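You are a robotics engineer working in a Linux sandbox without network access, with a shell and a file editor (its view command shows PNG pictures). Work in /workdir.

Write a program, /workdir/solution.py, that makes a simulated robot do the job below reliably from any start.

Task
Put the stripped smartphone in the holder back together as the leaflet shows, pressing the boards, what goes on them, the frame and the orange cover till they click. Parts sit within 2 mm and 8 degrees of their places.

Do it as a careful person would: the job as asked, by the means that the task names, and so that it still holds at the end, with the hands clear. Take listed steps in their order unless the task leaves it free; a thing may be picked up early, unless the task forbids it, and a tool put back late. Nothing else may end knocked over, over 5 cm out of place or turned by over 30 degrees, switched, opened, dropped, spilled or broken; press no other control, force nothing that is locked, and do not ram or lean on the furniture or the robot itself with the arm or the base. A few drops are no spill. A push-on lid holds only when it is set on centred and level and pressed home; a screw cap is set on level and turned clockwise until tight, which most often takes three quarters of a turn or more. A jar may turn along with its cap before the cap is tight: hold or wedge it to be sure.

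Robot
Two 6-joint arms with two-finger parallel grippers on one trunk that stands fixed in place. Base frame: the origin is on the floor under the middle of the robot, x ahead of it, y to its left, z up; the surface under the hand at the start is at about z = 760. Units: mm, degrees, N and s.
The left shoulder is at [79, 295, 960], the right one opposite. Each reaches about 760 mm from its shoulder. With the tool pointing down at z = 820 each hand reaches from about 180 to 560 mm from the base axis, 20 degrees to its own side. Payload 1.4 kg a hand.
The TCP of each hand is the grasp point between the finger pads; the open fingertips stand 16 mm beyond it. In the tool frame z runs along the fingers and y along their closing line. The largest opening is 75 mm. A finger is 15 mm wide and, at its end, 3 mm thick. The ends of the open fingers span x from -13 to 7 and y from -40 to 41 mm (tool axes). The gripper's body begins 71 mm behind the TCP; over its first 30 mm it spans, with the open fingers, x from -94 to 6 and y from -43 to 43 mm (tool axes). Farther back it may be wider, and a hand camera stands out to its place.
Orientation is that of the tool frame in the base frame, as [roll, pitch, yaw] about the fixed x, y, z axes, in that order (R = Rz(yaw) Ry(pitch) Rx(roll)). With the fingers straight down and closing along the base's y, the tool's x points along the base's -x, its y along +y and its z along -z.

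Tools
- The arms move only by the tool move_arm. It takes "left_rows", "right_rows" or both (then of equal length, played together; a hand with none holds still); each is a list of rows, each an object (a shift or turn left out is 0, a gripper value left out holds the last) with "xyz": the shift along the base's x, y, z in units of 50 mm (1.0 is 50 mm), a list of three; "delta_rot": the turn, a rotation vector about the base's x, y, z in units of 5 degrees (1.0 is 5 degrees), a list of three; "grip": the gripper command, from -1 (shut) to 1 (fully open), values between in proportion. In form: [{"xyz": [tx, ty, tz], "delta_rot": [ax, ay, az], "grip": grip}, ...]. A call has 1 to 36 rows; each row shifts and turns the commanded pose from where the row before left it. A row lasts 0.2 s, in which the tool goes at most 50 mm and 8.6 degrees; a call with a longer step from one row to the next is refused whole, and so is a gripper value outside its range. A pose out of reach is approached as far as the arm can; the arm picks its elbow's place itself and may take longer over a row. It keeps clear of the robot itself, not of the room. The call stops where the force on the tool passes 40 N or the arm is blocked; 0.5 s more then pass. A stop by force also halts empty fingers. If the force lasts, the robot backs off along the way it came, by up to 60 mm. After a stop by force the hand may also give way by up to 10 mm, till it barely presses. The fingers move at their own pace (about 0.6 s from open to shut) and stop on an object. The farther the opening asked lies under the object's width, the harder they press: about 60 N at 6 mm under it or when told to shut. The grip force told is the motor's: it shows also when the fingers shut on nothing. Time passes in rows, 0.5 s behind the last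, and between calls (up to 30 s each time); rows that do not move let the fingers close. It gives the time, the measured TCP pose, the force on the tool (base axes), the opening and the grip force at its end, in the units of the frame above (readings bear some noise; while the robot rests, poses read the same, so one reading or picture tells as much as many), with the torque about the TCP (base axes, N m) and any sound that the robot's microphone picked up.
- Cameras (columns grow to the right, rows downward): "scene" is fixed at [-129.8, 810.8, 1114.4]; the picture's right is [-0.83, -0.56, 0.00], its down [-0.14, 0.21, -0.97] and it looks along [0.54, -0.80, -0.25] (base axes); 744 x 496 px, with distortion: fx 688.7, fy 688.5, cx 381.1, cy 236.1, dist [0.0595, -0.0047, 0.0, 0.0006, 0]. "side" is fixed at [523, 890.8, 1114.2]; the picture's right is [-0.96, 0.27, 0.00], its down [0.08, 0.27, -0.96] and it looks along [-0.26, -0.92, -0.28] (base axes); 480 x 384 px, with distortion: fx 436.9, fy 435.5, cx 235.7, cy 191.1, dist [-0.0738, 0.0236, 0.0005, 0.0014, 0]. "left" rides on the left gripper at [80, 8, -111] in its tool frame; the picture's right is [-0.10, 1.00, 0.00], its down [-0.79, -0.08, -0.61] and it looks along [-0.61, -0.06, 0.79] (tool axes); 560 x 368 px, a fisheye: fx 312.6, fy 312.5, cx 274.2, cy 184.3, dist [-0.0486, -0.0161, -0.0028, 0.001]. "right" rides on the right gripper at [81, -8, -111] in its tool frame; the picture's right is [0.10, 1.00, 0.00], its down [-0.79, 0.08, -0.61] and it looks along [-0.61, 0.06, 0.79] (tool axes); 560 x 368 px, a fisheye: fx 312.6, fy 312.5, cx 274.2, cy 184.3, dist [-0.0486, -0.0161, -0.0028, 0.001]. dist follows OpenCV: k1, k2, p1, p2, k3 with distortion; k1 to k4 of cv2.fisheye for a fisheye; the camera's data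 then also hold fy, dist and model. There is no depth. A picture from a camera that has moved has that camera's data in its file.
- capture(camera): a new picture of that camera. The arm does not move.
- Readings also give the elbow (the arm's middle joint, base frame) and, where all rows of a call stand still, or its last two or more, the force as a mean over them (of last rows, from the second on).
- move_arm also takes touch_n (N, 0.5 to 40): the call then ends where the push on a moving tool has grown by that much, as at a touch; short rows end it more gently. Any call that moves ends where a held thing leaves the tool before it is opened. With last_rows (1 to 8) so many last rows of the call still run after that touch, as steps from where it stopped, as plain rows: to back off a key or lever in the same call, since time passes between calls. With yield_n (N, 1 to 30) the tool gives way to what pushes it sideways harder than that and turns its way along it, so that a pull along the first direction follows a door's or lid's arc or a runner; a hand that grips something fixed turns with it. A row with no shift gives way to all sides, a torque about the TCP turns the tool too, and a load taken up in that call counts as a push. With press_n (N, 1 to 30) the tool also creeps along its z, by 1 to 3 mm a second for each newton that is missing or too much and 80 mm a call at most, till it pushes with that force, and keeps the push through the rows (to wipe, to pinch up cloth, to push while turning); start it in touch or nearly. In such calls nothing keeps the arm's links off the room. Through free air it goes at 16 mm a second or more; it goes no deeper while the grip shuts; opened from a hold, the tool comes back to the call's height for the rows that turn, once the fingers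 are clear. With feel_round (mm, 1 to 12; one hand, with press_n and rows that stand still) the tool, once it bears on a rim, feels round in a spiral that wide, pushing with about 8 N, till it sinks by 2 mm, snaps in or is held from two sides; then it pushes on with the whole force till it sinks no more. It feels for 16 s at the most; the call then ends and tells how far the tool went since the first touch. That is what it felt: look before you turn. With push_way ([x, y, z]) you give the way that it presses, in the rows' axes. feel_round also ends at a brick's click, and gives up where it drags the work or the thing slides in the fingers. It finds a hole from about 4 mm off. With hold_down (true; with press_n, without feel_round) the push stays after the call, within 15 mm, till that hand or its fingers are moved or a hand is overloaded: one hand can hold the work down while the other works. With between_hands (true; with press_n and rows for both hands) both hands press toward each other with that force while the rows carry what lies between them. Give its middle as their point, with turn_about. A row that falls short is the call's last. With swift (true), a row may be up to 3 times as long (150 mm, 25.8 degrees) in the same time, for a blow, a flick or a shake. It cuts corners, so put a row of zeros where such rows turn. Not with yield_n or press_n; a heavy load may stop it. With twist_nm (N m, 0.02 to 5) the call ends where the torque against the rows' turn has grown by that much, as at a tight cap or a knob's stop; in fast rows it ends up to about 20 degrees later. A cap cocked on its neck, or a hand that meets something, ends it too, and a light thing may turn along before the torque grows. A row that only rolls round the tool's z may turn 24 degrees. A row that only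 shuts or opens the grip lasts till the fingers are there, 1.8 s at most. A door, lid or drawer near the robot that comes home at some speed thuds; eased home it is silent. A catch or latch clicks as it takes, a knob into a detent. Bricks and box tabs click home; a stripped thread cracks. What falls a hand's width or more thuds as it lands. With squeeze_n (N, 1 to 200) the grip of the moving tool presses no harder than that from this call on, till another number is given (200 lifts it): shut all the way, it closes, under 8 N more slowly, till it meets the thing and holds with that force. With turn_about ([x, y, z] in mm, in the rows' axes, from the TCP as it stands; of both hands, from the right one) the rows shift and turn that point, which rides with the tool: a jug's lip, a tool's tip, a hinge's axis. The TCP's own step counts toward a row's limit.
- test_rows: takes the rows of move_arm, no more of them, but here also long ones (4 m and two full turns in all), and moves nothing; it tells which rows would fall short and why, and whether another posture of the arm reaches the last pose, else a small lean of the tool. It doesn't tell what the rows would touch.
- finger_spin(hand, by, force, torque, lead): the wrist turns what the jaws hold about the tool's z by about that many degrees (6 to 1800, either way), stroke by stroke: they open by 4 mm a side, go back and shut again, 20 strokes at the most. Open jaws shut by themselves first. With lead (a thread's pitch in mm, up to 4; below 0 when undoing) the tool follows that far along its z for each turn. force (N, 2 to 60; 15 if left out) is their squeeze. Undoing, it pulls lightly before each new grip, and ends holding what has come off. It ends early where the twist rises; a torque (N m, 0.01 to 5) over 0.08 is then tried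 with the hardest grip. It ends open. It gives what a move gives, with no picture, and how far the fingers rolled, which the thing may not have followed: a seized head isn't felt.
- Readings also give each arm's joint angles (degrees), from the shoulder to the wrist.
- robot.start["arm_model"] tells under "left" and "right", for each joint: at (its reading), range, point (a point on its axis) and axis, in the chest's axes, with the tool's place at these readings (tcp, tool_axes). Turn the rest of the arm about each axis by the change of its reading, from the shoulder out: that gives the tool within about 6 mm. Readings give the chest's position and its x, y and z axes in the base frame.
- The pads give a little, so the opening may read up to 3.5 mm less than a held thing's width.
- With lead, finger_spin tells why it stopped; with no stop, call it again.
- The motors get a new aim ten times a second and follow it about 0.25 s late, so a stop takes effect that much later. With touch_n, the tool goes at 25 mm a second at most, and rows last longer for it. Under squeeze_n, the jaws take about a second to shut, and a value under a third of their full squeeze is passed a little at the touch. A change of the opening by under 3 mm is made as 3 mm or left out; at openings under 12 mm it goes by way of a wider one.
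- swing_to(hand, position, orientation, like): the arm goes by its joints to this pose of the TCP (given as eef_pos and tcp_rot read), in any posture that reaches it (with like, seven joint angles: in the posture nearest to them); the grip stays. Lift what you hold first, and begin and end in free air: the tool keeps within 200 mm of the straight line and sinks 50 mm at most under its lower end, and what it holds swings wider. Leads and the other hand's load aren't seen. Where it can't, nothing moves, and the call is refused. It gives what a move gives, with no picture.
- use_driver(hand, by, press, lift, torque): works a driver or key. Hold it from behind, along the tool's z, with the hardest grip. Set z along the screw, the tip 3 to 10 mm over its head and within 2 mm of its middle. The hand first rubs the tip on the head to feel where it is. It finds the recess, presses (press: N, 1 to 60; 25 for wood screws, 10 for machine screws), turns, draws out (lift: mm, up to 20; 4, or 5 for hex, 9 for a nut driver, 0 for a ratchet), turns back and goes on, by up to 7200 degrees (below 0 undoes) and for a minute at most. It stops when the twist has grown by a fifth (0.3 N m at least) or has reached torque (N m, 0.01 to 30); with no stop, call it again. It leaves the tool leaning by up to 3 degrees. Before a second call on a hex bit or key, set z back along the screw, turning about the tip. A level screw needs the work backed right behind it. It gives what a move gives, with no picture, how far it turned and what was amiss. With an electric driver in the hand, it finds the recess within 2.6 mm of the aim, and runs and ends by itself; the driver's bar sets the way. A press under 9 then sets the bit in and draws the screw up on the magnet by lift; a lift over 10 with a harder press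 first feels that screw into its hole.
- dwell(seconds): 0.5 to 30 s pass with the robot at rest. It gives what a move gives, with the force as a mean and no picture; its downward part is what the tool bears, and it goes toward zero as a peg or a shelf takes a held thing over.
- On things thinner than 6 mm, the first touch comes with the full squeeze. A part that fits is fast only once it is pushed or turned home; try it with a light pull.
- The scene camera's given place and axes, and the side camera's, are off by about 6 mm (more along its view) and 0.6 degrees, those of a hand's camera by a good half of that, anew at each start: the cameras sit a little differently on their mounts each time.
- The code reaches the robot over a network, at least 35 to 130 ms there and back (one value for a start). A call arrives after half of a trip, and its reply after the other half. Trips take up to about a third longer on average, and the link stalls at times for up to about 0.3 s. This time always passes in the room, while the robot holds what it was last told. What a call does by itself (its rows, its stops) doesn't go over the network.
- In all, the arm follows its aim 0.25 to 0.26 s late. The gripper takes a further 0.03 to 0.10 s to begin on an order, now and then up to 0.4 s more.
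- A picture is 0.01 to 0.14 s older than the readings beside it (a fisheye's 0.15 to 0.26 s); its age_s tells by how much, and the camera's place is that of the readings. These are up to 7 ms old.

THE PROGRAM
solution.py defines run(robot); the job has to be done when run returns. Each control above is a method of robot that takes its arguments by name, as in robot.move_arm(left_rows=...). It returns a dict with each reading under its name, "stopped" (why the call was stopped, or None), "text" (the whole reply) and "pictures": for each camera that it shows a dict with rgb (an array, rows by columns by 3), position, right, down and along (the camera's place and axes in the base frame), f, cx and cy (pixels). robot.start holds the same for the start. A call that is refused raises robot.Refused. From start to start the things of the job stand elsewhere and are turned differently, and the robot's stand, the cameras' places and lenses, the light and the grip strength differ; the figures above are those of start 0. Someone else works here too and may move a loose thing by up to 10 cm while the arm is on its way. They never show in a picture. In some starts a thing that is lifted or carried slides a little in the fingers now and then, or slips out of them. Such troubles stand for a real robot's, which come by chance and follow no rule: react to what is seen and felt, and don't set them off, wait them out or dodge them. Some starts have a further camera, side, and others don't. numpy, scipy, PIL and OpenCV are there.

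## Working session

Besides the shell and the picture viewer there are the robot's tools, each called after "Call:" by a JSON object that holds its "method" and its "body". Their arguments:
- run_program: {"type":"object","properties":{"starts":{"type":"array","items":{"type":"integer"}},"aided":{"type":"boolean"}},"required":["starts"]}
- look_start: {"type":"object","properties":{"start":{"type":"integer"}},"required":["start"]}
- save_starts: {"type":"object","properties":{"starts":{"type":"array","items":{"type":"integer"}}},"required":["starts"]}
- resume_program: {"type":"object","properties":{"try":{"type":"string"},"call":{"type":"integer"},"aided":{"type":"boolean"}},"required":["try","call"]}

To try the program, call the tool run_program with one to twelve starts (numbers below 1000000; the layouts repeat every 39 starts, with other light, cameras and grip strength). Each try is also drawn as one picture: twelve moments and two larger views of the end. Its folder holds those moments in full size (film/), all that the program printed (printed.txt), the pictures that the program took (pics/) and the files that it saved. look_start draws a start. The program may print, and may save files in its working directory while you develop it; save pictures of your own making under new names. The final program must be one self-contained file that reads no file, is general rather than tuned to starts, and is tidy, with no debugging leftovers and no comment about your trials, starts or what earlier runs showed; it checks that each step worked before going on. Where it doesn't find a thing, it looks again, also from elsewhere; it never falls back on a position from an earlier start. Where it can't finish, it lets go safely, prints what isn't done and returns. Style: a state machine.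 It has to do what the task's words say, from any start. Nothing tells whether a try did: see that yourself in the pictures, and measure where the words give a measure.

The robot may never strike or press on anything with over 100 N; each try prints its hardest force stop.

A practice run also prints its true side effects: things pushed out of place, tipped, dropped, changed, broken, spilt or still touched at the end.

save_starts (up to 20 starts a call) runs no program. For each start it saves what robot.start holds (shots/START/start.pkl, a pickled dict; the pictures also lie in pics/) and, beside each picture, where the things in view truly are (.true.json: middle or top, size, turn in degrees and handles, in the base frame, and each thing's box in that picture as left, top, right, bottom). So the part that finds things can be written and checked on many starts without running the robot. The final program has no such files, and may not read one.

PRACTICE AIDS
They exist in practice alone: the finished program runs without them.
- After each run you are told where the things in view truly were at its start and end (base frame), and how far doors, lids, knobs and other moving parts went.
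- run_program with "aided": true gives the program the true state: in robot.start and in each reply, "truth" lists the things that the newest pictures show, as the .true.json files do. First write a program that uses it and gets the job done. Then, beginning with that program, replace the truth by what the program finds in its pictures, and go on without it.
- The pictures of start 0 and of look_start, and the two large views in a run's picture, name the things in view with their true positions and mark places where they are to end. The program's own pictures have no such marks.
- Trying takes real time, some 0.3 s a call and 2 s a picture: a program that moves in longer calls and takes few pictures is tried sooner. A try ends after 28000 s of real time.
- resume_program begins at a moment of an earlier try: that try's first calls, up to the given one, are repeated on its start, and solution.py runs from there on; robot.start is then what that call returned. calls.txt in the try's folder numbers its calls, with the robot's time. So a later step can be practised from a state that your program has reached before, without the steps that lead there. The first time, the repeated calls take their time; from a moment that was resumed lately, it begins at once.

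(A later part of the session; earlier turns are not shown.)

```bash
cd /workdir/dev; cat src/70_job.py
```

```text
# ---------------------------------------------------------------- the job

class State(enum.Enum):
    CALIBRATE, SURVEY, NEXT, EXAMINE, PLAN, PICK, LAY_DOWN, INSERT, CHECK, RUB, PRESS, REVIEW, RECOVER, FINISH, DONE = range(15)


SQUEEZE = 45
NUDGES = np.array([(0, 0, 0), (2, 0, 0), (-2, 0, 0), (0, 2, 0), (0, -2, 0), (2, 2, 0), (2, -2, 0), (-2, 2, 0), (-2, -2, 0)], float)
DRAG_LOAD = 4.0
MOST_SETBACKS = 12
SURVEY_STOPS = (((-90, 0, 0, 0), (-70, 110, 0, -10), (-70, 250, 15, -10), (-150, 260, 0, -15), (-150, 100, -20, -15),
                 (-40, 30, -30, 20)),
                ((-150, 20, 20, -10), (-20, 80, -45, 0), (10, 190, -20, 5), (-20, 310, 20, 0), (-130, 330, 30, -10),
                 (-160, 180, 0, -20)))      # the left hand's x, y, bearing and lean


class Job:
    """The state machine: each state is a method that returns the next one."""

    def __init__(self, robot):
        self.robot, self.bench = robot, Bench()
        self.sounds = Counter()
        self.arms = [Arm(robot, name, self.sounds) for name in ("left", "right")]
        self.planners, self.setbacks, self.layings = {}, Counter(), Counter()
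        self.part = self.hold = None
        self.held = None        # the part's pose in the hand
        self.doubtful = set()       # the parts whose lie has to be seen from near by
        self.touches = []       # what the fingertips have done to the part since it was set down
        self.snaps = {}     # how many clicks had been heard when each part was picked
        self.suspects = None        # the parts still to be pressed again, after one was heard to come out
        self.unexplained = 0        # clicks that stayed missing even so
        self.examined = None, 0.0       # the part last seen from near by, and how surely
        self.lost_at = None     # where to look first for a part whose place is unknown
        self.shunned = []       # parts with places where they only seemed to be
        self.surveys = 0
        self.views = []

    def run(self):
        state = State.CALIBRATE
        while state is not State.DONE:
            log(f"== {state.name} {self.part and self.part.name} t {self.robot.t} cpu {time.process_time():.0f}")  # dev
            try:
                state = getattr(self, state.name.lower())()
            except (Trouble, self.robot.Refused) as trouble:
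                log("TROUBLE", trouble, self.arm.reply["stopped"])  # dev
                state = self.setback(State.RECOVER) if state is not State.FINISH else State.DONE
        left = [part.name for part in self.bench.parts if part not in self.bench.seated]
        left += ["a part that came unclicked"] * (self.unexplained > 0)
        print("Not done: " + ", ".join(left) if left else "The phone is assembled.")

    def setback(self, then):
        self.setbacks[self.part] += 1
        return then if self.setbacks[self.part] <= MOST_SETBACKS else State.FINISH

    @property
    def planner(self):
        if self.part not in self.planners:
            self.planners[self.part] = Planner(self.bench, self.arms, self.part)
        return self.planners[self.part]

    @property
    def due(self):
        return next((part for part in self.bench.parts if part not in self.bench.seated), None)

    @property
    def spare_clicks(self):
        """How many more parts are fast, by the sounds, than are taken for seated."""
        return self.sounds["snap"] - self.sounds["pop"] + self.unexplained - sum(part.clicks for part in self.bench.seated)

    @property
    def may_be_fast(self):
        """Whether the part has clicked since it was picked; it mustn't be pulled at then."""
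        return self.part.clicks and self.sounds["snap"] > self.snaps.get(self.part, math.inf)

    # -- looking

    def use(self, arm):
        if arm is not self.arm:
            self.arm.park()
        self.arm = arm
        return arm

    def look(self):
        cargo = [apply(self.held, self.part.corners)] if self.arm.gripped else []
        view = self.arm.locate(self.arm.capture(), BENCH_EDGES, cargo)
        keep(view, self)  # dev
        return view

    def look_round(self, point, views, count):
        """Adds pictures of a point from other sides till there are so many."""
        def cost(option):
            effort, arm, _, sight = option
            nearest = max((sight @ unit(view.eye - point) for view in views), default=0)
            return effort + 3 * (arm is not self.arm) + 0.12 * max(0, 50 - math.acos(min(nearest, 1)) / DEG)

        while len(views) < count:
            options = viewpoints(self.arms, point, 31 if over_holder(point, 45) else 14)
            if not options:
                raise Trouble("there is nowhere to look from")
            _, arm, q, _ = min(options, key=cost)
            self.use(arm).travel(q, FULL_OPENING)
            views = views + [self.look()]
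        return views

    def others(self, parts):
        """The outlines of the holder and of all but these parts."""
        stands = [apply(placed, part.stand_corners) for part, placed in self.bench.stands.items() if part not in parts]
        return [HOLDER_CORNERS, KNOB_CORNERS, *stands, *(silhouette(part, placed) for part, placed in self.bench.poses.items()
                                                         if part not in parts)]

    def spot(self, views, expected, reach):
        """The part's pose, if it lies as expected and within reach of there."""
        part, middle = self.part, apply(expected, self.part.middle)
        if over_holder(middle):
            nudges = [(x, y, 0) for x, y in itertools.product((-2, 0, 2), repeat=2)]
            fit = best_fit(views, part, expected, certainty((2, 2, 0.4), (2, 2, 5)), nudges)
            log("  spot on holder", fit.share, fit.resemblance, tw(inverse(expected) @ fit.pose))  # dev
            return fit.pose if fit.share > 0.3 else None
        sights, swing = best_sights(sights_of(views, self.others([part])), part, middle), min(6, 80 / part.radius)
        find = sights and search(sights, part, middle, reach, swing * np.arange(-4, 5, 2), swing, expected,
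                                 apply(expected, part.corners)[:, 2].min())
        log("  spot", find and find.score, find and tw(inverse(expected) @ find.pose))  # dev
        if not find or find.score < 0.1:
            return None
        if part.small and quarter_turns(expected) != 1:
            flipped = find.pose @ shift(*part.middle) @ turn("x", 180) @ shift(*-part.middle)
            evidence = [compare(*sights[0], part, placed, np.zeros((1, 2)))[0][0] for placed in (find.pose, flipped)]
            if evidence[1] > evidence[0] + 0.1:
                log("  flipped?", evidence)  # dev
                return None
        return fit_lying(views, part, find.pose)

    def fit_held(self, views, slide, rise):
        """Refines the part's pose in the fingers, where it may have slid and risen by about so much."""
        closing, up = self.held[1, :3], (self.arm.hand @ self.held)[2, :3]
        along = unit(np.cross(closing, up))
        axes = np.array([along, closing, np.cross(along, closing)])
        to_axes = np.kron(np.eye(2), axes)
        information = to_axes.T @ certainty((slide, 0.3, rise), (0.6, 1.5, 0.8)) @ to_axes
        nudges = np.outer((0, 1.3, -1.3, 2.6, -2.6), axes[2]) if rise > 0.5 else np.zeros((1, 3))
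        fit = best_fit([self.arm.inside(view) for view in views], self.part, self.held, information, nudges)
        log(f"  held share {fit.share:.2f} like {fit.resemblance:.2f}", tw(inverse(self.held) @ fit.pose))  # dev
        self.held = fit.pose
        views[-1].part = views[-1].hand @ self.held  # dev
        return fit

    def settle_held(self, view, point, low, high):
        """Moves the held part along the line of sight, on which a picture says least, till a point of it is between two heights."""
        there = apply(view.hand @ self.held, point)
        sight = unit(there - view.eye)
        change = np.clip(there[2], low, high) - there[2]
        self.held = inverse(view.hand) @ shift(*(sight * np.clip(change / sight[2], -3, 3))) @ view.hand @ self.held
        if change: log("  settled", change)  # dev

    def tour(self, arm, stops):
        """Pictures over an arm's side of the bench, with the fingers at several openings."""
        views = []
        for x, y, bearing, lean in stops:
            postures = (arm.reach(hand_pose((x, y * arm.side, 100), bearing * arm.side, lean + more)) for more in (0, 10, 20, 30))
            q = next((q for q in postures if q is not None), None)
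            if q is not None:
                self.use(arm).travel(q, (70, 20, 45)[len(views) % 3])
                views.append(arm.capture())
        return views

    # -- states: finding things

    def calibrate(self):
        """Finds the mat, and learns how each hand and its camera truly stand."""
        pictures = self.robot.start["pictures"]
        if self.setbacks[None]:
            pictures = {name: self.robot.capture(camera=name)["pictures"][name] for name in pictures}
        mat = find_mat([View(picture) for picture in pictures.values()])
        if mat is None:
            for arm in self.arms:
                arm.play(arm.ramp([arm.aim + (arm.rest - arm.aim) / 3]))
            return self.setback(State.CALIBRATE)
        for arm in self.arms[::-1]:
            arm.base = inverse(mat)
            arm.park()
        for arm in self.arms:
            views = self.tour(arm, SURVEY_STOPS[0])
            arm.find_mount(views)
            self.views += [arm.locate(view, BENCH_EDGES) for view in views]
        for view in self.views: keep(view, self)  # dev
        return State.SURVEY

    def survey(self):
        """Looks for all loose parts over the whole bench."""
        bench = self.bench
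        if self.surveys:
            self.views = [arm.locate(view, BENCH_EDGES) for arm in sorted(self.arms, key=lambda arm: arm is not self.arm)
                          for view in self.tour(arm, SURVEY_STOPS[self.surveys % 2])]
            for view in self.views: keep(view, self)  # dev
        self.surveys += 1
        loose = [part for part in bench.parts if part not in bench.seated]
        found = take_stock(self.views, loose, self.others(loose), self.shunned, SURVEY_ROUNDS)
        for part, find in found.items():
            log(f"  found {part.name} {find.score:.2f} {find.level}", tw(find.pose))  # dev
            bench.note(part, find.pose)
        self.doubtful = {part for part, find in found.items() if find.score < 0.45 or not lies_plainly(part, find.pose)}
        return State.NEXT

    def next(self):
        if self.spare_clicks < 0:
            return State.REVIEW
        self.part, self.suspects = self.due, None
        if self.part is None:
            return State.FINISH
        return State.PLAN if self.part in self.bench.poses else self.setback(State.SURVEY)

    def review(self):
        """Takes up again, nearest first, the parts that may have been heard to come out."""
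        bench = self.bench
        if self.suspects is None:
            fast = [part for part in bench.seated if part.clicks]
            here = apply(self.arm.hand, TIP)
            self.suspects = fast[-1:] if fast[-1].shell else \
                sorted(fast, key=lambda part: np.linalg.norm((bench.seat(part)[:3, 3] - here)[:2]) + part.radius)
        if not self.suspects:
            self.unexplained += 1
            return State.NEXT
        self.part, self.touches = self.suspects.pop(0), []
        bench.seated.remove(self.part)
        return State.CHECK

    def examine(self):
        """Looks at the part from near by, or for it round where it was last."""
        part, bench = self.part, self.bench
        point = self.lost_at = apply(bench.poses.pop(part), part.middle) if part in bench.poses else self.lost_at
        views = self.look_round(point, [], 3)
        rivals = [other for other in bench.parts if other.small and part.small and other is not part
                  and (other in self.doubtful or other not in bench.poses)]
        hidden, least = self.others([part, *rivals]), max(-0.05 - 0.03 * self.setbacks[part], -0.2) + 0.3 * (not part.small)
        found = take_stock(views, [part, *rivals], hidden, [], [(least, True, 0.04)], point[:2])
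        if part not in found or found[part].score < 0.2:
            found |= take_stock(views, [part], self.others([part]), [], [(0.4, True, 0.04)])
        for other, find in found.items():
            log(f"  examined {other.name} {find.score:.2f} {find.level}", tw(find.pose))  # dev
            if other is part or find.score > 0.2:
                bench.note(other, fit_lying(views, other, find.pose))
                self.doubtful.add(other)
        if part not in found:
            self.shunned.append((part, point[:2]))
            log("  not here", point)  # dev
            return self.setback(State.NEXT)
        for view in views: view.part = bench.poses[part]  # dev
        if np.linalg.norm(apply(bench.poses[part], part.middle) - point) > 25:
            return self.setback(State.EXAMINE)
        self.doubtful.discard(part)
        self.examined = part, found[part].score
        return State.PLAN

    def plan(self):
        """Chooses the next move of the part or, if it is hemmed in, of a neighbour."""
        part, bench = self.part, self.bench
        placed = bench.poses[part]
        if part in self.doubtful:
            return State.EXAMINE
        self.hold = self.planner.next_move(aside=part is not self.due)
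        if self.hold:
            log("  hold", self.hold.kind, round(self.hold.cost, 1), self.hold.grasp.grip.middle, self.hold.settled is not None and tw(self.hold.settled))  # dev
            return State.PICK
        gaps = {other: gap_to(apply(placed, part.skirt), [(there, other.blocks)]) + 5 * self.setbacks[other]
                for other, there in bench.poses.items() if other is not part and other not in bench.seated}
        if part is self.due and min(gaps.values(), default=math.inf) < 20:
            self.setbacks[part] += 1
            self.part = min(gaps, key=gaps.get)
            return self.setback(State.PLAN)
        return self.setback(State.EXAMINE if part is self.due else State.NEXT)

    # -- states: moving things

    def pick(self):
        part, hold = self.part, self.hold
        arm, grasp, placed = self.use(hold.arm), hold.grasp, hold.turned
        arm.travel(arm.joints_for(shift(z=HOVER) @ placed @ grasp.hand), hold.opening)
        (examined, sureness), self.examined = self.examined, (None, 0.0)
        seen = self.spot([self.look()], placed, 8)
        if seen is None and examined is not part:
            return self.setback(State.CHECK if over_holder(placed[:3, 3]) and self.setbacks[part] % 2 else State.EXAMINE)
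        placed = placed if seen is None else seen
        self.bench.poses[part] = placed
        if self.planner.pick_cost(hold, placed)[0] == math.inf:
            return self.setback(State.PLAN)
< truncated lines 289-292 >
...d = self.refine(placed)
        for attempt in range(4):
            arm.servo(shift(z=0.15 * attempt) @ placed @ grasp.hand, (1.2, 1.2, 0.45), 1.2)
            placed = self.bench.poses[part] = self.refine(placed)
            log("  at grasp", arm.count, tw(inverse(placed @ grasp.hand) @ arm.hand), arm.q / DEG)  # dev
            if not self.shut_on(placed):
                self.planner.blame(hold)
                if examined is part and sureness < 0.15:
                    self.shunned.append((part, self.bench.poses.pop(part)[:2, 3]))
                    arm.lift(HOVER)
                    return self.setback(State.NEXT)
                return self.setback(State.RECOVER)
            standing_out = apply(inverse(self.held), tip_corners(grasp.grip.width))[:, 2].min()
            log("  shut", arm.opening - grasp.grip.width, "out", standing_out, grasp.grip.floor)  # dev
            if hold.laid is not None or standing_out > grasp.grip.floor - 1.2 - 0.15 * attempt or attempt == 3:
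                break
            if not lies_plainly(part, placed) or over_holder(placed[:3, 3]):      # it can't be let go here
                self.hold = hold = self.planner.lay_down([replace(hold, cost=0.0)]) or hold
                break
            placed = shift(*(arm.hand @ self.held)[:2, 3] - placed[:2, 3]) @ placed
            arm.grip(hold.opening, 10)     # it has ridden up between the fingers
        del self.bench.poses[part]
        self.lost_at = None
        arm.lift(HOVER)
        return State.INSERT if hold.laid is None else State.LAY_DOWN

    def refine(self, placed):
        """The part's pose from a new picture, given one that is nearly right."""
        view = self.look()
        fit = best_fit([view], self.part, placed, lying(placed, 0.03, 0.05 if lies_flat(placed) else 2), 0.6 * NUDGES[:5])
        log(f"  near share {fit.share:.2f} like {fit.resemblance:.2f}", tw(inverse(placed) @ fit.pose))  # dev
        view.part = fit.pose  # dev
        return fit.pose if fit.share > 0.2 else placed

    def shut_on(self, placed):
        """Shuts the fingers on the part and sees how it sits in them; tells whether they hold it."""
        arm, grasp = self.arm, self.hold.grasp
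        self.held = inverse(grasp.hand)
        self.held[[0, 2], 3] = (inverse(arm.hand) @ placed)[[0, 2], 3]
        arm.clicked, self.snaps[self.part] = False, self.sounds["snap"]
        arm.grip(0, SQUEEZE)
        if arm.reply["stopped"] or arm.squeeze < 12 or not -3.6 < arm.opening - grasp.grip.width < 1.2:
            log("  missed", arm.opening - grasp.grip.width, arm.squeeze, arm.reply["stopped"])  # dev
            arm.grip(self.hold.opening, 10)
            return False
        arm.gripped = arm.opening
        self.fit_held([self.look()], 0.15, 1.5)
        return True

    def let_go(self, spare):
        """Eases off, opens by a little and rises; gives the part's pose as it was let go."""
        arm, width = self.arm, self.hold.grasp.grip.width
        arm.gripped = None
        if arm.clicked:     # a firm grip would lever it out again
            arm.play([arm.aim], squeeze_n=2)
        arm.ease()
        placed, before = arm.hand @ self.held, arm.hand
        for _ in range(3):      # a smaller change of the opening would go by way of a wider one
            arm.grip(min(max(width + spare, arm.opening + 3.5), FULL_OPENING), 10)
            log("  opened", arm.opening - width, arm.squeeze, arm.hand[:3, 3] - before[:3, 3], dict(self.sounds))  # dev
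            if arm.squeeze < 6 and arm.opening > width + 1:
                break
        arm.lift(18)
        self.touches = []
        return placed

    def lay_down(self):
        part, hold, arm = self.part, self.hold, self.arm
        if hold.laid is None:
            self.hold = hold = self.planner.lay_down([replace(hold, cost=0.0)])
            if hold is None:
                raise Trouble("there is no room to lay the part down")
        hand = hold.laid @ hold.grasp.hand
        arm.travel(arm.joints_for(shift(z=HOVER) @ hand))
        self.look()
        arm.servo(shift(z=6) @ hand, (3, 3, 2), 2)
        arm.land(apply(arm.hand @ self.held, part.corners)[:, 2].min(), 1.0)
        middle = apply(self.let_go(hold.opening - hold.grasp.grip.width), part.middle)
        self.bench.poses[part] = resting(part, hold.settled, middle, 0.0)
        if hold.grasp.laying and abs(hold.grasp.lean) > 42:
            self.doubtful.add(part)
        self.layings[part] += 1
        return self.setback(State.NEXT) if self.layings[part] > 3 else State.NEXT

    def land_corner(self, corner, wanted, accept):
        """Sets a point of the held part down over its seat; gives by how much it is off, if that is accepted."""
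        part, arm, goal = self.part, self.arm, self.bench.seat(self.part)
        bias = np.zeros(2)
        arm.servo(shift(z=part.rim + 4.5) @ goal @ wanted @ inverse(self.held), (1.5, 1.5, 2), 1.2, apply(self.held, corner))
        self.views = self.views[-1:] + [self.look()]
        self.fit_held(self.views, 0.6, 0.6)
        for _ in range(3):
            point = apply(self.held, corner)
            arm.servo(goal @ shift(*bias, part.rim + 1.6) @ wanted @ inverse(self.held), (0.7, 0.7, 1.1),
                      np.clip(30 / part.radius, 0.35, 1), point)
            hover = apply(inverse(goal) @ arm.hand, point) - apply(wanted, corner)  # dev
            arm.land(apply(inverse(goal) @ arm.hand, point)[2], part.rim + 0.5, point)
            view = self.look()
            self.settle_held(view, corner, goal[2, 3] - 0.3, math.inf)
            placed = view.part = inverse(goal) @ view.hand @ self.held
            miss = apply(placed, corner) - apply(wanted, corner)
            view.part = goal @ placed  # dev
            log("  landed", arm.count, hover, "->", miss, f"yaw {heading(placed):.1f}")  # dev
            if accept(miss[:2], heading(placed)):
                return miss[:2]
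            bias -= 0.5 * np.clip(miss[:2], -2, 2)
            arm.lift(part.rim + 2.5 - miss[2])
        return None

    def drag(self, point, way, room, first):
        """Draws a point of the hand along x and y in turn, this far to a wall each; tells whether the walls held it."""
        arm, axes = self.arm, self.bench.seat(self.part)[:3, :3]
        start, pull = apply(arm.hand, point), np.array([0, 0, -DRAG_LOAD])
        arm.bear([axes @ pull], point)
        for axis in (first, 1 - first):
            trace = []  # dev
            for force in (1.8, 2.6, 3.4, 4.2, 5.0, 5.8):
                pull[axis] = way[axis] * force
                arm.bear([axes @ pull], point)
                beyond = way * (axes.T @ (apply(arm.hand, point) - start))[:2] - room
                trace.append(beyond[axis])  # dev
                if beyond.max() > 5.5 or beyond.min() < -room.max() - 4:
                    log("  slid", axis, np.array(trace), beyond)  # dev
                    return False
                if beyond[axis] > 0.5 * force + 0.3:
                    break
            log("  dragged", axis, np.array(trace))  # dev
            pull[axis] = way[axis] * 2.0
        arm.bear([axes @ pull], point)
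        return True

    def seek(self, way, first):
        """One try at getting the held part into its seat; tells whether it seems to be in."""
        part, arm, goal = self.part, self.arm, self.bench.seat(self.part)
        inward, short = way * part.guide.value, np.abs(part.shortfall)
        if part.guide is Guide.NOTHING:
            return self.land_corner(np.zeros(3), np.eye(4), lambda miss, yaw: np.abs(miss).max() < 1.3
                                    and abs(yaw) * DEG * part.radius < 0.7) is not None
        corner = np.array([*way * part.half, 0])
        miss = self.land_corner(corner, entry(part, way), lambda miss, _: np.all((inward * miss < short - 0.6) & (inward * miss > -2.6)))
        point = apply(self.held, corner)
        if miss is None or not self.drag(point, inward, short - inward * miss, first):
            return False
        view = self.look()
        view.part = view.hand @ self.held  # dev
        off = (apply(inverse(goal) @ view.hand, point) - corner) * [*inward, 1]
        log("  cornered", way, off, f"yaw {heading(inverse(goal) @ view.hand @ self.held):.1f}")  # dev
        if off[:2].min() < -1.5 or off[:2].max() > 2.2:
            return False
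        level = pose(goal[:3, :3], apply(arm.hand, point) - goal[:3, :3] @ corner - 0.5 * UP) @ inverse(self.held)
        stops = arm.line(level, point)
        push = goal[:3, :3] @ [*(1.5 if part.guide is Guide.LID else 2.5) * inward, -6]      # a lid would draw the phone along
        arm.bear([push] * len(stops), point, stops)
        arm.bear([push, -6 * UP], self.held[:3, 3])
        view = self.look()
        view.part = view.hand @ self.held  # dev
        off = to_twist(inverse(goal) @ view.hand @ self.held)
        log("  level", tw(inverse(goal) @ view.hand @ self.held))  # dev
        return arm.clicked or np.abs(off[:2]).max() < 2.0

    def push_home(self, point):
        """Presses ever harder till it clicks."""
        for forces in ((10, 14, 18, 21, 24), (24, 27, 30, 32)):
            if not self.arm.clicked:
                with contextlib.suppress(Blocked):
                    self.arm.bear([-force * UP for force in forces], point)
                log("  pressed", self.arm.force, self.arm.clicked, apply(self.arm.hand, point) - self.bench.seat(self.part)[:3, 3])  # dev

    def insert(self):
        part, hold, arm, goal = self.part, self.hold, self.arm, self.bench.seat(self.part)
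        arm.travel(arm.joints_for(shift(z=part.rim + 10) @ goal @ hold.grasp.hand))
        self.views = [self.look()]
        log("  q", arm.q / DEG)  # dev
        for attempt in range(5):
            first = 0 if part.shell else attempt % 2
            if self.seek(hold.ways[attempt % len(hold.ways)], first) or self.may_be_fast:
                firm = part.clicks and not part.thin
                if firm:
                    self.push_home(self.held[:3, 3])
                if self.may_be_fast or not firm or attempt:
                    return self.release()
            arm.lift(part.rim + 5)
        self.planner.blame(hold)
        return self.setback(State.LAY_DOWN)

    def release(self):
        """Lets go of the part over its seat."""
        self.bench.poses[self.part] = self.bench.seat(self.part)
        self.let_go(2.5)
        return State.CHECK

    def check(self):
        """Sees how the part lies after it was let go over its seat, and what is still to be done to it."""
        part, arm, goal = self.part, self.arm, self.bench.seat(self.part)
        if self.may_be_fast and self.spare_clicks > 0:
            return self.seated()
        arm.grip(min(2 * part.radius + 40, FULL_OPENING), SQUEEZE)
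        views = self.look_round(apply(goal, part.middle), [self.look()], 2)
        nudges = [(x, y, 0) for x, y in itertools.product((-2, 0, 2), repeat=2)] + [(0, 0, 2)]
        fit = best_fit(views, part, goal, certainty(1.5, 6), nudges)
        off = to_twist(inverse(goal) @ fit.pose)
        aside, tilt, turned = np.abs(off[:2]).max(), np.abs(off[3:5]).max() / DEG, abs(off[5]) / DEG
        log(f"  check share {fit.share:.2f} like {fit.resemblance:.2f}", tw(inverse(goal) @ fit.pose))  # dev
        for view in views: view.part = fit.pose  # dev
        seen = fit.share > 0.35
        if self.may_be_fast and (aside < 1.8 if seen else not part.small):
            return self.seated() if State.PRESS in self.touches else State.PRESS
        self.bench.poses[part] = fit.pose
        if not seen:
            return self.setback(State.EXAMINE)
        if not part.clicks and aside < 1.3 and off[2] < 0.85 and tilt < min(7, 90 / part.radius) and turned < 6 + 90 * (part.symmetry > 4):
            return self.seated()
        if aside < 3.5 and turned < min(10, 120 / part.radius) + 90 * (part.symmetry > 4) and len(self.touches) < 4:
            if part.clicks and aside < 1.3 + 0.7 * (part.guide is not Guide.POCKET) and self.touches[-1:] != [State.PRESS]:
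                return State.PRESS
            if part.guide is Guide.POCKET:
                return State.RUB
        self.planner.blame(self.hold)
        return self.setback(State.PLAN)

    def seated(self):
        self.bench.poses[self.part] = self.bench.seat(self.part)
        self.bench.seated.append(self.part)
        return State.NEXT

    def touch(self, state):
        """Sets the fingertips lightly on the part as it lies over its seat; gives the point of the hand that bears."""
        part, placed = self.part, self.bench.seat(self.part)
        self.touches.append(state)
        placed[:2, 3] = self.bench.poses[part][:2, 3]
        arm, hand, point = self.planner.press_pose(placed)
        self.use(arm).travel(arm.joints_for(shift(z=8) @ hand), part.press_opening)
        self.look()
        arm.servo(shift(z=4) @ hand, (1, 1, 1.2), 1, point)
        arm.clicked = False
        arm.land(apply(arm.hand, point)[2] - apply(hand, point)[2], 2.7, point)
        return point

    def rub(self):
        """Draws a part that rides on its seat's rim into the seat with the fingertips."""
        off = to_twist(inverse(self.bench.seat(self.part)) @ self.bench.poses[self.part])
        lean = off[:2] + 0.5 * self.part.half * [-off[4], off[3]]       # it rides up on the side to which it is off
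        way, point = -lean / np.abs(lean).max(), self.touch(State.RUB)
        start = apply(self.arm.hand, point)
        for force in (1.5, 2.3, 3.1, 3.9, 4.7):
            self.arm.bear([[*force * way, -DRAG_LOAD]], point)
            log("  rubbed", way, apply(self.arm.hand, point) - start)  # dev
            if np.linalg.norm((apply(self.arm.hand, point) - start)[:2]) > 3.5:
                break
        self.arm.lift(18)
        return State.CHECK

    def press(self):
        """Presses the part home with the fingertips."""
        self.push_home(self.touch(State.PRESS))
        self.arm.lift(18)
        return State.CHECK

    def recover(self):
        """Gets the hand free after something went wrong."""
        part, arm = self.part, self.arm
        if arm.gripped and self.may_be_fast:
            return self.release()
        if self.lost_at is None and not arm.gripped:
            self.lost_at = apply(arm.hand, TIP) * [1, 1, 0]
        if apply(arm.hand, TIP)[2] < 45:
            arm.lift(15)
        if arm.gripped:
            self.planner.blame(self.hold)
            self.hold = replace(self.hold, laid=None)
            return State.LAY_DOWN
        if part in self.bench.poses and over_holder(self.bench.poses[part][:3, 3]):
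            return State.CHECK
        return State.EXAMINE if part else State.CALIBRATE

    def finish(self):
        """Lets go of whatever is held, low over the bench, and clears the hands away."""
        arm = self.arm
        if arm.gripped:
            self.lay_down()
        arm.park()
        return State.DONE


def run(robot):
    Job(robot).run()
```

```bash
cd /workdir/dev; cat src/40_arm.py; cat aid.py pre.py
```

```text
# ---------------------------------------------------------------- an arm

class Trouble(Exception):
    """A step that didn't go as planned."""


class Dropped(Trouble):
    """The part has left the fingers."""


class Blocked(Trouble):
    """The hand has met something, or takes its own firm push for that; it has eased off."""


class Chain:
    """An arm's joints as its motors reckon them, in the base frame."""

    def __init__(self, start, name):
        model = start["arm_model"][name]
        chest = pose(np.array(start["chest axes"]).T, start["chest position"])
        self.used = [i for i, (low, high) in enumerate(model["range"]) if high > low]
        self.zero = np.array(model["at"])[self.used] * DEG
        self.limits = np.array(model["range"])[self.used].T * DEG
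        self.points = apply(chest, model["point"])[self.used]
        self.axes = unit(np.array(model["axis"]) @ chest[:3, :3].T)[self.used]
        self.tool = chest @ pose(np.array(model["tool_axes"]).T, model["tcp"])
        self.tool[:3, :3] = Rotation.from_matrix(self.tool[:3, :3]).as_matrix()

    def forward(self, q):
        """The tool's pose and its Jacobian."""
        rotation, place, axes, points = np.eye(3), np.zeros(3), [], []
        for axis, point, angle in zip(self.axes, self.points, q - self.zero):
            axes.append(rotation @ axis)
            points.append(rotation @ point + place)
            rotation = rotation @ spin(axis, angle)
            place = points[-1] - rotation @ point
        tool = pose(rotation, place) @ self.tool
        a, r = np.array(axes).T, (tool[:3, 3] - np.array(points)).T
        return tool, np.array([a[1] * r[2] - a[2] * r[1], a[2] * r[0] - a[0] * r[2], a[0] * r[1] - a[1] * r[0], *a])

    def guess(self, goal):
        """Rough joint angles for a pose; None where the arm is too short for it."""
        upper, fore = np.linalg.norm(np.diff(self.points[1:4], axis=0), axis=1)
        shoulder = self.points[1] - self.points[0]
        x, y, z = apply(goal, WRIST) - self.points[0]
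        bearing = math.atan2(y, x)
        pitch = math.atan2(goal[0, 2] * math.cos(bearing) + goal[1, 2] * math.sin(bearing), -goal[2, 2])
        out = math.hypot(x, y) - math.hypot(*shoulder[:2]) - WRIST_LINK * math.sin(pitch)
        up = z - shoulder[2] + WRIST_LINK * math.cos(pitch)
        span = math.hypot(out, up)
        if span > upper + fore + 2:
            return None
        bend = max(0.25, 2 * math.acos(min(1.0, span / (upper + fore))))
        raised = math.atan2(out, up) - bend / 2
        roll = (math.atan2(-goal[0, 1], goal[1, 1]) - bearing + math.pi) % (2 * math.pi) - math.pi
        return np.array([bearing * self.axes[0, 2], raised, bend + 0.25, math.pi - pitch - raised - bend - 0.25,
                         math.pi / 2, roll * self.axes[5, 2]])

    def solve(self, goal, q, margin=0.0):
        """Joint angles for a pose, sought from q on; None where it is out of reach."""
        weights, last = np.array([1, 1, 1, 200, 200, 200.0]), math.inf
        for count in range(60):
            tool, jacobian = self.forward(q)
            miss = miss_between(tool, goal) * weights
            size = np.linalg.norm(miss)
            if size < 0.01:
                return q
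            if count > 8 and size > 0.97 * last:
                break
            a, last = jacobian * weights[:, None], size
            change = np.linalg.solve(a.T @ a + np.eye(6) * (0.1 + 5 * size), a.T @ miss)
            q = np.clip(q + change * min(1, 0.5 / np.abs(change).max()), self.limits[0] + margin, self.limits[1] - margin)
        return None


class Arm:
    """One arm with its hand and camera. Poses are those of the true hand, in the mat frame.

    A Kalman filter learns from each picture of the bench how the true hand differs from the
    readings: the base's pose, joint offsets, sag, the tool's seat and the joints' passing play.
    """

    BASE, OFFSET, SAG, SEAT, PLAY = slice(0, 6), slice(6, 12), slice(12, 15), slice(15, 21), slice(21, 27)
    PLAY_SPREAD = np.array([0.16, 0.1, 0.12, 0.24, 0.2, 0.2]) * DEG
    KICK = np.array([0.3, 1.2, 0.7, 0.3, 0.3, 0.6]) * DEG       # a passing push of the aim that overcomes friction
    LEAST = np.array([0.03, 0.04, 0.08, 0.08, 0.08, 0.2]) * DEG     # smaller steps aren't worth a kick
    STIFFNESS = np.array([80, 80, 80, 10, 10, 10.0]) * 1000     # N mm a radian

    def __init__(self, robot, name, sounds):
        self.robot, self.name, self.sounds = robot, name, sounds
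        self.side = 1 if name == "left" else -1
        self.chain = Chain(robot.start, name)
        self.gripped = None     # the opening at which the fingers hold a part
        self.clicked = False
        self.read(robot.start)
        self.aim = self.q.copy()
        self.mount = inverse(self.reading) @ View(robot.start["pictures"][name]).camera
        self.base = np.eye(4)
        self.state = np.zeros(27)
        self.state[[4, 7]] = -0.8 * DEG, 0.65 * DEG
        self.spread = np.diag(np.concatenate([
            [20, 30, 5, 0.5 * DEG, 0.5 * DEG, 3 * DEG], np.array([1, 1, 1.5, 2.5, 2.5, 2.5]) * DEG,
            np.full(3, 0.7 * DEG), [0.5, 0.5, 0.5, 0.25 * DEG, 0.25 * DEG, 0.25 * DEG], self.PLAY_SPREAD]) ** 2)
        self.seen_at = self.q.copy()
        self.kick = self.KICK.copy()
        self.load = np.zeros(6)     # the part of the aim that makes the hand press
        self.rest = self.chain.solve(hand_pose((270, 340 * self.side, 1000), 10 * self.side), self.q)

    # -- where the hand is

    def read(self, reply):
        self.reply = reply
        angles = Rotation.from_euler("xyz", reply[self.name + "_tcp_rot"], degrees=True)
        self.reading = pose(angles.as_matrix(), reply[self.name + "_eef_pos"])
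        joints = np.array(reply[self.name + "_joint angles"])[self.chain.used] * DEG
        tool, jacobian = self.chain.forward(joints)
        weights = np.repeat([1 / 0.04, 1 / (0.035 * DEG)], 3)
        slopes = jacobian * weights[:, None]
        self.q = joints + np.linalg.solve(slopes.T @ slopes + np.eye(6) / (0.05 * DEG) ** 2,
                                          slopes.T @ (weights * miss_between(tool, self.reading)))
        self.force = np.array(reply.get(self.name + "_mean force", reply[self.name + "_force"]))
        self.opening, self.squeeze = reply[self.name + "_width"], reply[self.name + "_grasp_force"]
        heard = str(reply.get("heard"))
        self.sounds.update(snap=heard.count("snap"), pop=heard.count("pop"))
        if "snap" in heard or "pop" in heard:
            self.clicked = heard.rfind("snap") > heard.rfind("pop")

    def slack(self, q, state):
        """True joint angles less the read ones."""
        slack = state[self.OFFSET] + state[self.PLAY]
        slack[1:4] += state[self.SAG] * [math.sin(q[1]) + math.sin(q[1] + q[2]) - 1.5,
                                        math.sin(q[1] + q[2]) - 0.8, math.cos(q[1] + q[2] + q[3]) + 0.9]
        return slack

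    def hand_at(self, q, state=None):
        state = self.state if state is None else state
        tool = self.chain.forward(q + self.slack(q, state))[0]
        return from_twist(state[self.BASE]) @ self.base @ tool @ from_twist(state[self.SEAT])

    @property
    def hand(self):
        return self.hand_at(self.q)

    @property
    def shoulder(self):
        return apply(self.base, self.chain.points[0])

    def joints_for(self, hand, near=None, margin=2.0):
        """The readings at which the true hand has this pose, or None."""
        tool = inverse(from_twist(self.state[self.BASE]) @ self.base) @ hand @ inverse(from_twist(self.state[self.SEAT]))
        guess = self.chain.guess(tool)
        q = None if guess is None else self.chain.solve(tool, guess if near is None else near, -4 * DEG)
        if q is None:
            return None
        q = q - self.slack(q, self.state)
        low, high = self.chain.limits
        return q if np.all(q > low + margin * DEG) and np.all(q < high - margin * DEG) else None

    def capture(self):
        """A picture from the hand's camera, with the readings that belong to it."""
        view = View(self.robot.capture(camera=self.name)["pictures"][self.name])
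        view.q, view.opening = self.q, self.opening
        return view

    def inside(self, view):
        """A view as one of the hand's own frame, for looking at what the fingers hold."""
        view = copy.copy(view)
        view.camera = self.mount
        view.hide_hand(self.mount, 1)
        return view

    def locate(self, view, edges, cargo=()):
        """Finds the bench in a picture, learns from it, and gives the view its true camera pose."""
        if self.load.any():     # a hand that presses is bent, and teaches nothing
            known = self.state.copy(), self.spread.copy(), self.seen_at, self.load
            self.load = np.zeros(6)
            self.spread[self.PLAY, self.PLAY] += np.diag((2 * self.PLAY_SPREAD) ** 2)
            self.locate(view, edges, cargo)
            self.state, self.spread, self.seen_at, self.load = known
            return view
        kept = np.ones(27)
        kept[self.PLAY] = 0.9 * np.exp(-np.abs(view.q - self.seen_at) / (1.5 * DEG))
        self.state, self.spread, self.seen_at = self.state * kept, self.spread * np.outer(kept, kept), view.q
        self.spread[self.PLAY, self.PLAY] += np.diag((1 - kept[self.PLAY] ** 2) * self.PLAY_SPREAD ** 2)
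        hand = self.hand_at(view.q)
        view.camera = hand @ self.mount
        view.hide_hand(self.mount, 3, cargo)
        slopes = np.array([to_twist(hand @ inverse(self.hand_at(view.q, self.state + nudge))) / 1e-4
                           for nudge in 1e-4 * np.eye(27)]).T
        information = np.linalg.inv(slopes @ self.spread @ slopes.T)
        fit = fit_edges([(view, edges)], np.eye(4), information, (6, 4, 2.5, 1.5))
        if fit.share < 0.5 or np.trace(np.linalg.inv(information)[:3, :3]) > 10 ** 2:
            tries = [fit_edges([(view, edges)], guess, information, (10, 7, 4, 2.5, 1.5), np.eye(4))
                     for guess in find_bench(view)]
            fit = max([fit] + tries, key=lambda f: f.matched)
        view.fit = fit      # dev
        if fit.matched > 40 and fit.share > 0.3:
            gain = self.spread @ slopes.T @ information
            self.state = self.state + gain @ to_twist(fit.pose)
            self.spread = self.spread - gain @ (np.linalg.inv(information) - np.linalg.inv(fit.information)) @ gain.T
            self.spread = (self.spread + self.spread.T) / 2
            view.camera = inverse(fit.pose) @ view.camera
            left = inverse(self.hand_at(view.q)) @ view.camera @ inverse(self.mount)
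            self.state[self.SEAT] = to_twist(from_twist(self.state[self.SEAT]) @ left)
        view.hand = view.camera @ inverse(self.mount)
        return view

    def find_mount(self, views):
        """Learns from the fingers' outlines how the camera truly sits on the hand."""
        for view in views:
            view.camera = np.eye(4)
        sights = [(view, moved(finger_edges(view.opening), inverse(self.mount))) for view in views]
        tries = [fit_edges(sights, shift(x, y), certainty((2, 2, 4), 0.2), (8, 5, 3, 2, 1.5), np.eye(4))
                 for x in (-3, 0, 3) for y in (-3, 0, 3)]
        fit = max(tries, key=lambda f: f.matched)
        self.mount = self.mount @ inverse(fit.pose)
        return fit

    # -- room

    def clearance(self, hand, opening=FULL_OPENING):
        """How far the hand's body keeps from the bench, the leaflet and the robot's stand."""
        hull = apply(hand, HAND_HULL)
        near_holder = np.all(np.abs(hull[:, :2]) < np.array(HOLDER[:2]) + 30, axis=1)
        gaps = [(hull[:, 2] - np.where(near_holder, 32, 11)).min()]
        hull = np.vstack([hull, apply(hand, finger_corners(opening, 1)), apply(hand, finger_corners(opening, -1))])
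        aside = np.maximum(LEAFLET_SPAN[0] - hull[:, 1], hull[:, 1] - LEAFLET_SPAN[1]) - 25
        gaps.append(np.maximum((hull - LEAFLET_FOOT) @ LEAFLET_NORMAL, aside).min())
        return min(*gaps, self.from_stand(hull))

    def from_stand(self, points):
        """How far points keep from the robot's stand and shoulders."""
        points = apply(inverse(self.base), points)
        return min(np.maximum(points[:, 0] - STAND_FRONT, points[:, 2] - STAND_TOP).min() - 10,
                   np.linalg.norm(np.abs(points[:, :2]) - np.abs(self.chain.points[0, :2]), axis=1).min() - PILLAR)

    def reach(self, hand, opening=FULL_OPENING, near=None):
        """Joint angles for a pose that leaves the hand room, or None."""
        return self.joints_for(hand, near) if self.clearance(hand, opening) > 3 else None

    def above(self, q):
        """Postures that lead from this one up to the travelling height."""
        hand, postures = self.hand_at(q), []
        inward = unit((self.shoulder - hand[:3, 3]) * [1, 1, 0])
        while hand[2, 3] < TRAVEL_Z - 1:
            rise = min(TRAVEL_Z - hand[2, 3], 25.0)
            for draw in (0, 0.3, 0.7, 1.5):
                higher = shift(*(rise * (UP + draw * inward))) @ hand
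                found = self.joints_for(higher, postures[-1] if postures else q, 0.5)
                if found is not None and found[2] > min(q[2], 14 * DEG) - DEG:
                    break
            else:
                break
            hand = higher
            postures.append(found)
        return postures

    def passable(self, start, end):
        ends = [self.hand_at(start), self.hand_at(end)]
        hands = [self.hand_at(start + (end - start) * part) for part in np.linspace(0, 1, 14)[1:-1]]
        return (min(map(self.clearance, hands)) > min(15, *(self.clearance(hand) - 3 for hand in ends))
                and min(hand[2, 3] for hand in hands) > min(TRAVEL_Z, *(hand[2, 3] for hand in ends)) - 8)

    def route(self, end):
        """Postures that lead to a goal over everything on the bench."""
        out, back = [self.aim] + self.above(self.aim), [end] + self.above(end)
        ways = [[]]
        for part in (0.3, 0.6, 1.0):
            ways.append([q + part * (self.rest - q) * [0, 1, 1, 1, 1, 0] for q in (out[-1], back[-1])])
        for way in ways:
            stops = [out[-1]] + way + [back[-1]]
            if all(self.passable(a, b) for a, b in zip(stops, stops[1:])):
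                break
        return out[1:] + way + back[::-1]

    # -- moving

    def rows(self, path):
        tools = [self.chain.forward(q)[0] for q in [self.aim, *path]]
        return [{"xyz": ((b[:3, 3] - a[:3, 3]) / 50).tolist(),
                 "delta_rot": (to_vector(b[:3, :3] @ a[:3, :3].T) / (5 * DEG)).tolist()}
                for a, b in zip(tools, tools[1:])]

    def play(self, path, opening=None, **options):
        """Sends joint angles as rows."""
        rows = self.rows(path)
        if opening is not None:
            rows[0]["grip"] = float(np.clip(2 * opening / FULL_OPENING - 1, -1, 1))
        for chunk in np.array_split(rows, math.ceil(len(rows) / 36)):
            self.read(self.robot.move_arm(**{self.name + "_rows": list(chunk)}, **options))
            if self.reply["stopped"]:
                self.aim, self.load = self.q.copy(), np.zeros(6)
            if self.gripped and (self.opening < self.gripped - 2.5 or self.squeeze < 8 or "left the tool" in str(self.reply["stopped"])):
                self.aim, self.gripped = self.q.copy(), None
                raise Dropped("the part slipped out of the fingers")
            if self.reply["stopped"]:
                return False
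        self.aim = np.array(path[-1])
        return True

    def ramp(self, stops, speed=35.0, start=None):
        """Joint angles from the aim through these postures, in steps that a row can make."""
        path = []
        for start, end in zip([self.aim if start is None else start] + stops, stops):
            knots = [self.chain.forward(start + (end - start) * part)[0] for part in np.linspace(0, 1, 7)]
            steps = np.array([apart(a, b) for a, b in zip(knots, knots[1:])])
            count = max(1, math.ceil(6.3 * (steps / (speed, min(7.5, speed))).max()))
            path += [start + (end - start) * i / count for i in range(1, count + 1)]
        return path

    def travel(self, end, opening=None):
        """Goes to a posture through free air."""
        if end is None:
            raise Trouble(f"the {self.name} arm doesn't reach that far")
        for _ in range(3):
            path = self.ramp(self.route(end))
            way = np.sign(end - ([self.aim] + path)[max(len(path) - 3, 0)])
            went = self.play(path + [end + 0.7 * way * self.kick, end], opening)
            if went and np.all(np.array(apart(self.hand, self.hand_at(end))) < (14, 3)):
                return
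            self.aim = self.q.copy()
        raise Trouble(f"the {self.name} arm can't get to its goal")

    def slopes(self, point, q):
        """How a point of the hand moves, and the hand turns, with each joint."""
        jacobian = np.kron(np.eye(2), self.base[:3, :3]) @ self.chain.forward(q + self.slack(q, self.state))[1]
        jacobian[:3] += np.cross(jacobian[3:].T, self.hand_at(q)[:3, :3] @ point).T
        return jacobian

    def step(self, stops, speed=12.0, opening=None, first=()):
        """Moves through these postures, with a kick that frees the joints from friction."""
        end = stops[-1]
        change = end - ([self.q] + stops)[-2]
        way = np.sign(change) * (np.abs(change) > self.LEAST)
        path = self.ramp([*first, *(q + way * self.kick for q in self.ramp(stops, speed, self.q))])
        if not self.play(path + [end, end], opening):
            raise Blocked(f"the {self.name} hand met something")

    def line(self, goal, point=TIP):
        """Postures that carry a point of the hand straight to where it is in a pose."""
        start, stops = self.hand @ shift(*point), [self.q]
        miss = miss_between(start, goal @ shift(*point))
        count = math.ceil(max(np.linalg.norm(miss[:3]) / 12, np.linalg.norm(miss[3:]) / (3 * DEG), 0.1))
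        for part in np.arange(1, count + 1) / count:
            there = pose(from_vector(part * miss[3:]) @ start[:3, :3], start[:3, 3] + part * miss[:3])
            stops.append(self.joints_for(there @ shift(*-point), stops[-1], 1.0))
            if stops[-1] is None:
                raise Trouble(f"the {self.name} arm doesn't reach that far")
        return stops[1:]

    def glide(self, goal, point=TIP, speed=12.0, opening=None):
        self.aim = self.q.copy()
        self.step(self.line(goal, point), speed, opening)

    def servo(self, goal, mm, degrees=1.0, point=TIP, tries=10):
        """Brings a point of the hand to where it is in a pose near by; tells whether it got within the tolerance."""
        tolerance = np.concatenate([np.broadcast_to(mm, 3), np.broadcast_to(degrees, 3) * DEG])
        weights = tolerance[:3].min() / tolerance
        for count in range(tries + 1):
            miss = miss_between(self.hand @ shift(*point), goal @ shift(*point))
            self.aim = self.q.copy()
            self.count = count      # dev
            if np.abs(miss / tolerance).max() < 1 + max(count - tries / 2, 0) / tries:
                return True
            if count == tries:
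                return False
            if np.linalg.norm(miss[:3]) > 5 or np.linalg.norm(miss[3:]) > 2.5 * DEG:
                self.glide(goal, point)
                continue
            slopes = self.slopes(point, self.q) * weights[:, None]
            reluctance = np.diag(np.array([0.2, 0.3, 1, 0.6, 1, 0.8]) * (1 if count else 0.3) / DEG) ** 2
            change = np.linalg.solve(slopes.T @ slopes + reluctance, slopes.T @ (weights * miss))
            before = self.q
            self.step([self.aim + change * (0.7 if count else 0.9)])
            made, asked = (self.q - before) * np.sign(change), np.abs(change) > 1.5 * self.LEAST
            self.kick *= np.where(asked & (made < 0.2 * np.abs(change)), 1.08, 1)
            self.kick *= np.where(asked & (made > 1.5 * np.abs(change) + self.LEAST), 0.88, 1)
            self.kick = np.clip(self.kick, 0.6 * self.KICK, 1.7 * self.KICK)

    def land(self, drop, early, point=TIP):
        """Goes straight down onto what lies this far below, or up to so much higher, and stays lightly on it."""
        self.aim, start = self.q.copy(), apply(self.hand, point)[2]
        self.step(self.line(shift(z=-drop - 3.5) @ self.hand, point), 3.0)
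        for _ in range(3):
            if start - apply(self.hand, point)[2] < drop - early:       # friction has held the arm up
                self.play([self.aim + self.line(shift(z=-2) @ self.hand, point)[-1] - self.q] * 2)
        self.load = self.aim - self.q

    def bear(self, forces, point=TIP, stops=None):
        """Presses with these forces in turn at a point of the hand, which meanwhile passes through postures."""
        anchor, path = self.aim - self.load - self.q, []
        for force, q in zip(forces, stops or [self.q] * len(forces)):
            self.load = self.slopes(point, q)[:3].T @ force / self.STIFFNESS
            path.append(anchor + q + self.load)
        if not self.play(self.ramp(path) + path[-1:]):
            raise Blocked(f"the {self.name} hand met something")

    def ease(self):
        """Stops pressing and stays where it is."""
        self.load = np.zeros(6)
        for speed in (14, 4):       # the joints come back a little as the arm unbends
            self.play(self.ramp([self.q], speed))

    def lift(self, rise):
        """Stops pressing and rises, straight or, where the arm is too short for that, towards the shoulder."""
        self.load = np.zeros(6)
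        inward = unit((self.shoulder - self.hand[:3, 3]) * [1, 1, 0])
        goals = [shift(*(rise * (UP + draw * inward))) @ self.hand for draw in (0, 0.3, 0.8)]
        goal = next((goal for goal in goals if self.joints_for(goal, self.q, 1.0) is not None), goals[0])
        try:
            self.step(self.line(goal), 8, None, self.ramp([self.q]) + [self.q])
        except Blocked:
            self.step(self.line(goal), 4)

    def grip(self, opening, squeeze):
        self.gripped = None
        self.play([self.aim] * (2 + min(5, int(abs(opening - self.opening) / 3))), opening, squeeze_n=squeeze)

    def park(self):
        if np.abs(self.q - self.rest).max() > 3 * DEG:
            self.travel(self.rest)
"""dev: Job with a chosen subset of parts and true poses in place of the first survey"""
from pre import *
from t_plan import true_pose
import traceback
class Aided(Job):
    only=None;cheat=True;limit=2400;most=6
    @property
    def due(s):
        if s.robot.t>s.limit: return None
        return next((p for p in s.bench.parts if p not in s.bench.seated and p not in s.skipped and (s.only is None or p.name.split()[0] in s.only)),None)
    skipped=()
    def setback(s,then):
        if s.part and s.setbacks[s.part]>=s.most and not s.arm.gripped and 'board' not in s.part.name:
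            P('SKIP',s.part.name);s.skipped+=(s.part,);s.arm.lift(10) if apply(s.arm.hand,TIP)[2]<45 else 0;return State.NEXT
        return Job.setback(s,then)
    def survey(s):
        if s.surveys or not s.cheat: return Job.survey(s)
        s.surveys=1;TR=truth(devrun.startno())
        for p in s.bench.parts:
            q,tilt=true_pose(p,TR)
            if tilt>60: q=resting(p,q@turn('x',90 if tilt<130 else 180),q[:2,3],q[2,3])
            elif tilt>2: q=resting(p,q,q[:2,3],None)
            s.bench.note(p,q)
        s.doubtful={p for p,q in s.bench.poses.items() if q[2,2]<.999};return State.NEXT
def go(robot,cls=None,**kw):
    job=(cls or Aided)(devrun.Rec(robot));job.__dict__.update(kw)
    try: job.run()
    except Exception: P(traceback.format_exc());print('CRASH',traceback.format_exc()[-300:])
    P('END t',job.robot.t,'cpu',time.process_time(),'setbacks',{p and p.name:n for p,n in job.setbacks.items() if n});flush()
class Odd(Aided):
    cheat=False
    def __init__(s,robot):
        Aided.__init__(s,robot);TR=truth(devrun.startno());s.only=[]
        for p in s.bench.parts:
            t=[t for n,t in TR.items() if n.endswith(p.name)][0]
            if t['tilt']>9 or p.small and (over_mat(t['w'])<7 or t['tilt']>2): s.only.append(p.name.split()[0])
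        P('ODD',s.only)
    def insert(s):
        s.skipped+=(s.part,);P('DONE',s.part.name);s.hold=replace(s.hold,laid=None);return State.LAY_DOWN
import sys; sys.path.insert(0,'/workdir/dev')
import devrun,pickle,time
from truth import truth
S=devrun.load(); globals().update({k:v for k,v in S.__dict__.items() if not k.startswith('__')})
np.set_printoptions(precision=2,suppress=True,linewidth=200)
_f={}
def P(*a):
    if 'log' not in _f: _f['log']=open('log.txt','w')
    print(*[round(x,2) if isinstance(x,float) else x for x in a],file=_f['log'],flush=True)
def tw(m): return to_twist(m)*[1,1,1,57.3,57.3,57.3]
OUT=[]
def flush(n=0):
    if 'v' not in _f: _f['v']=open('views2.pkl','wb')
    while len(OUT)>n: v=OUT.pop(0);pickle.dump({k:x for k,x in v.__dict__.items() if k not in('tints','fit','free','bare','shades','mat','bench')}|{'free':np.packbits(v.free),'share':v.fit.share,'matched':v.fit.matched},_f['v'])
    _f['v'].flush()
def keep(v,job):
    v.tag=(job.arm.name,job.part and job.part.name);v.n=getattr(v,'n',job.robot.n);v.held=job.held if job.arm.gripped else None;v.mount=job.arm.mount;OUT.append(v);flush(3)
    if v.fit.share<.45: P('  (bench share',v.fit.share,v.fit.matched,'call',v.n,')')
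S.log,S.keep,S.tw,S.time,S.DEV_CHECK=P,keep,tw,time,False
def loadviews(run):
    f=open(f'/workdir/runs/{run}/views2.pkl','rb');out=[]
    while True:
        try: d=pickle.load(f)
        except EOFError: return out
        v=View.__new__(View);v.__dict__.update({k:x for k,x in d.items() if k not in('mat','bench','bare')});v.free=np.unpackbits(v.free).reshape(v.rgb.shape[:2])>0;out.append(v)
```

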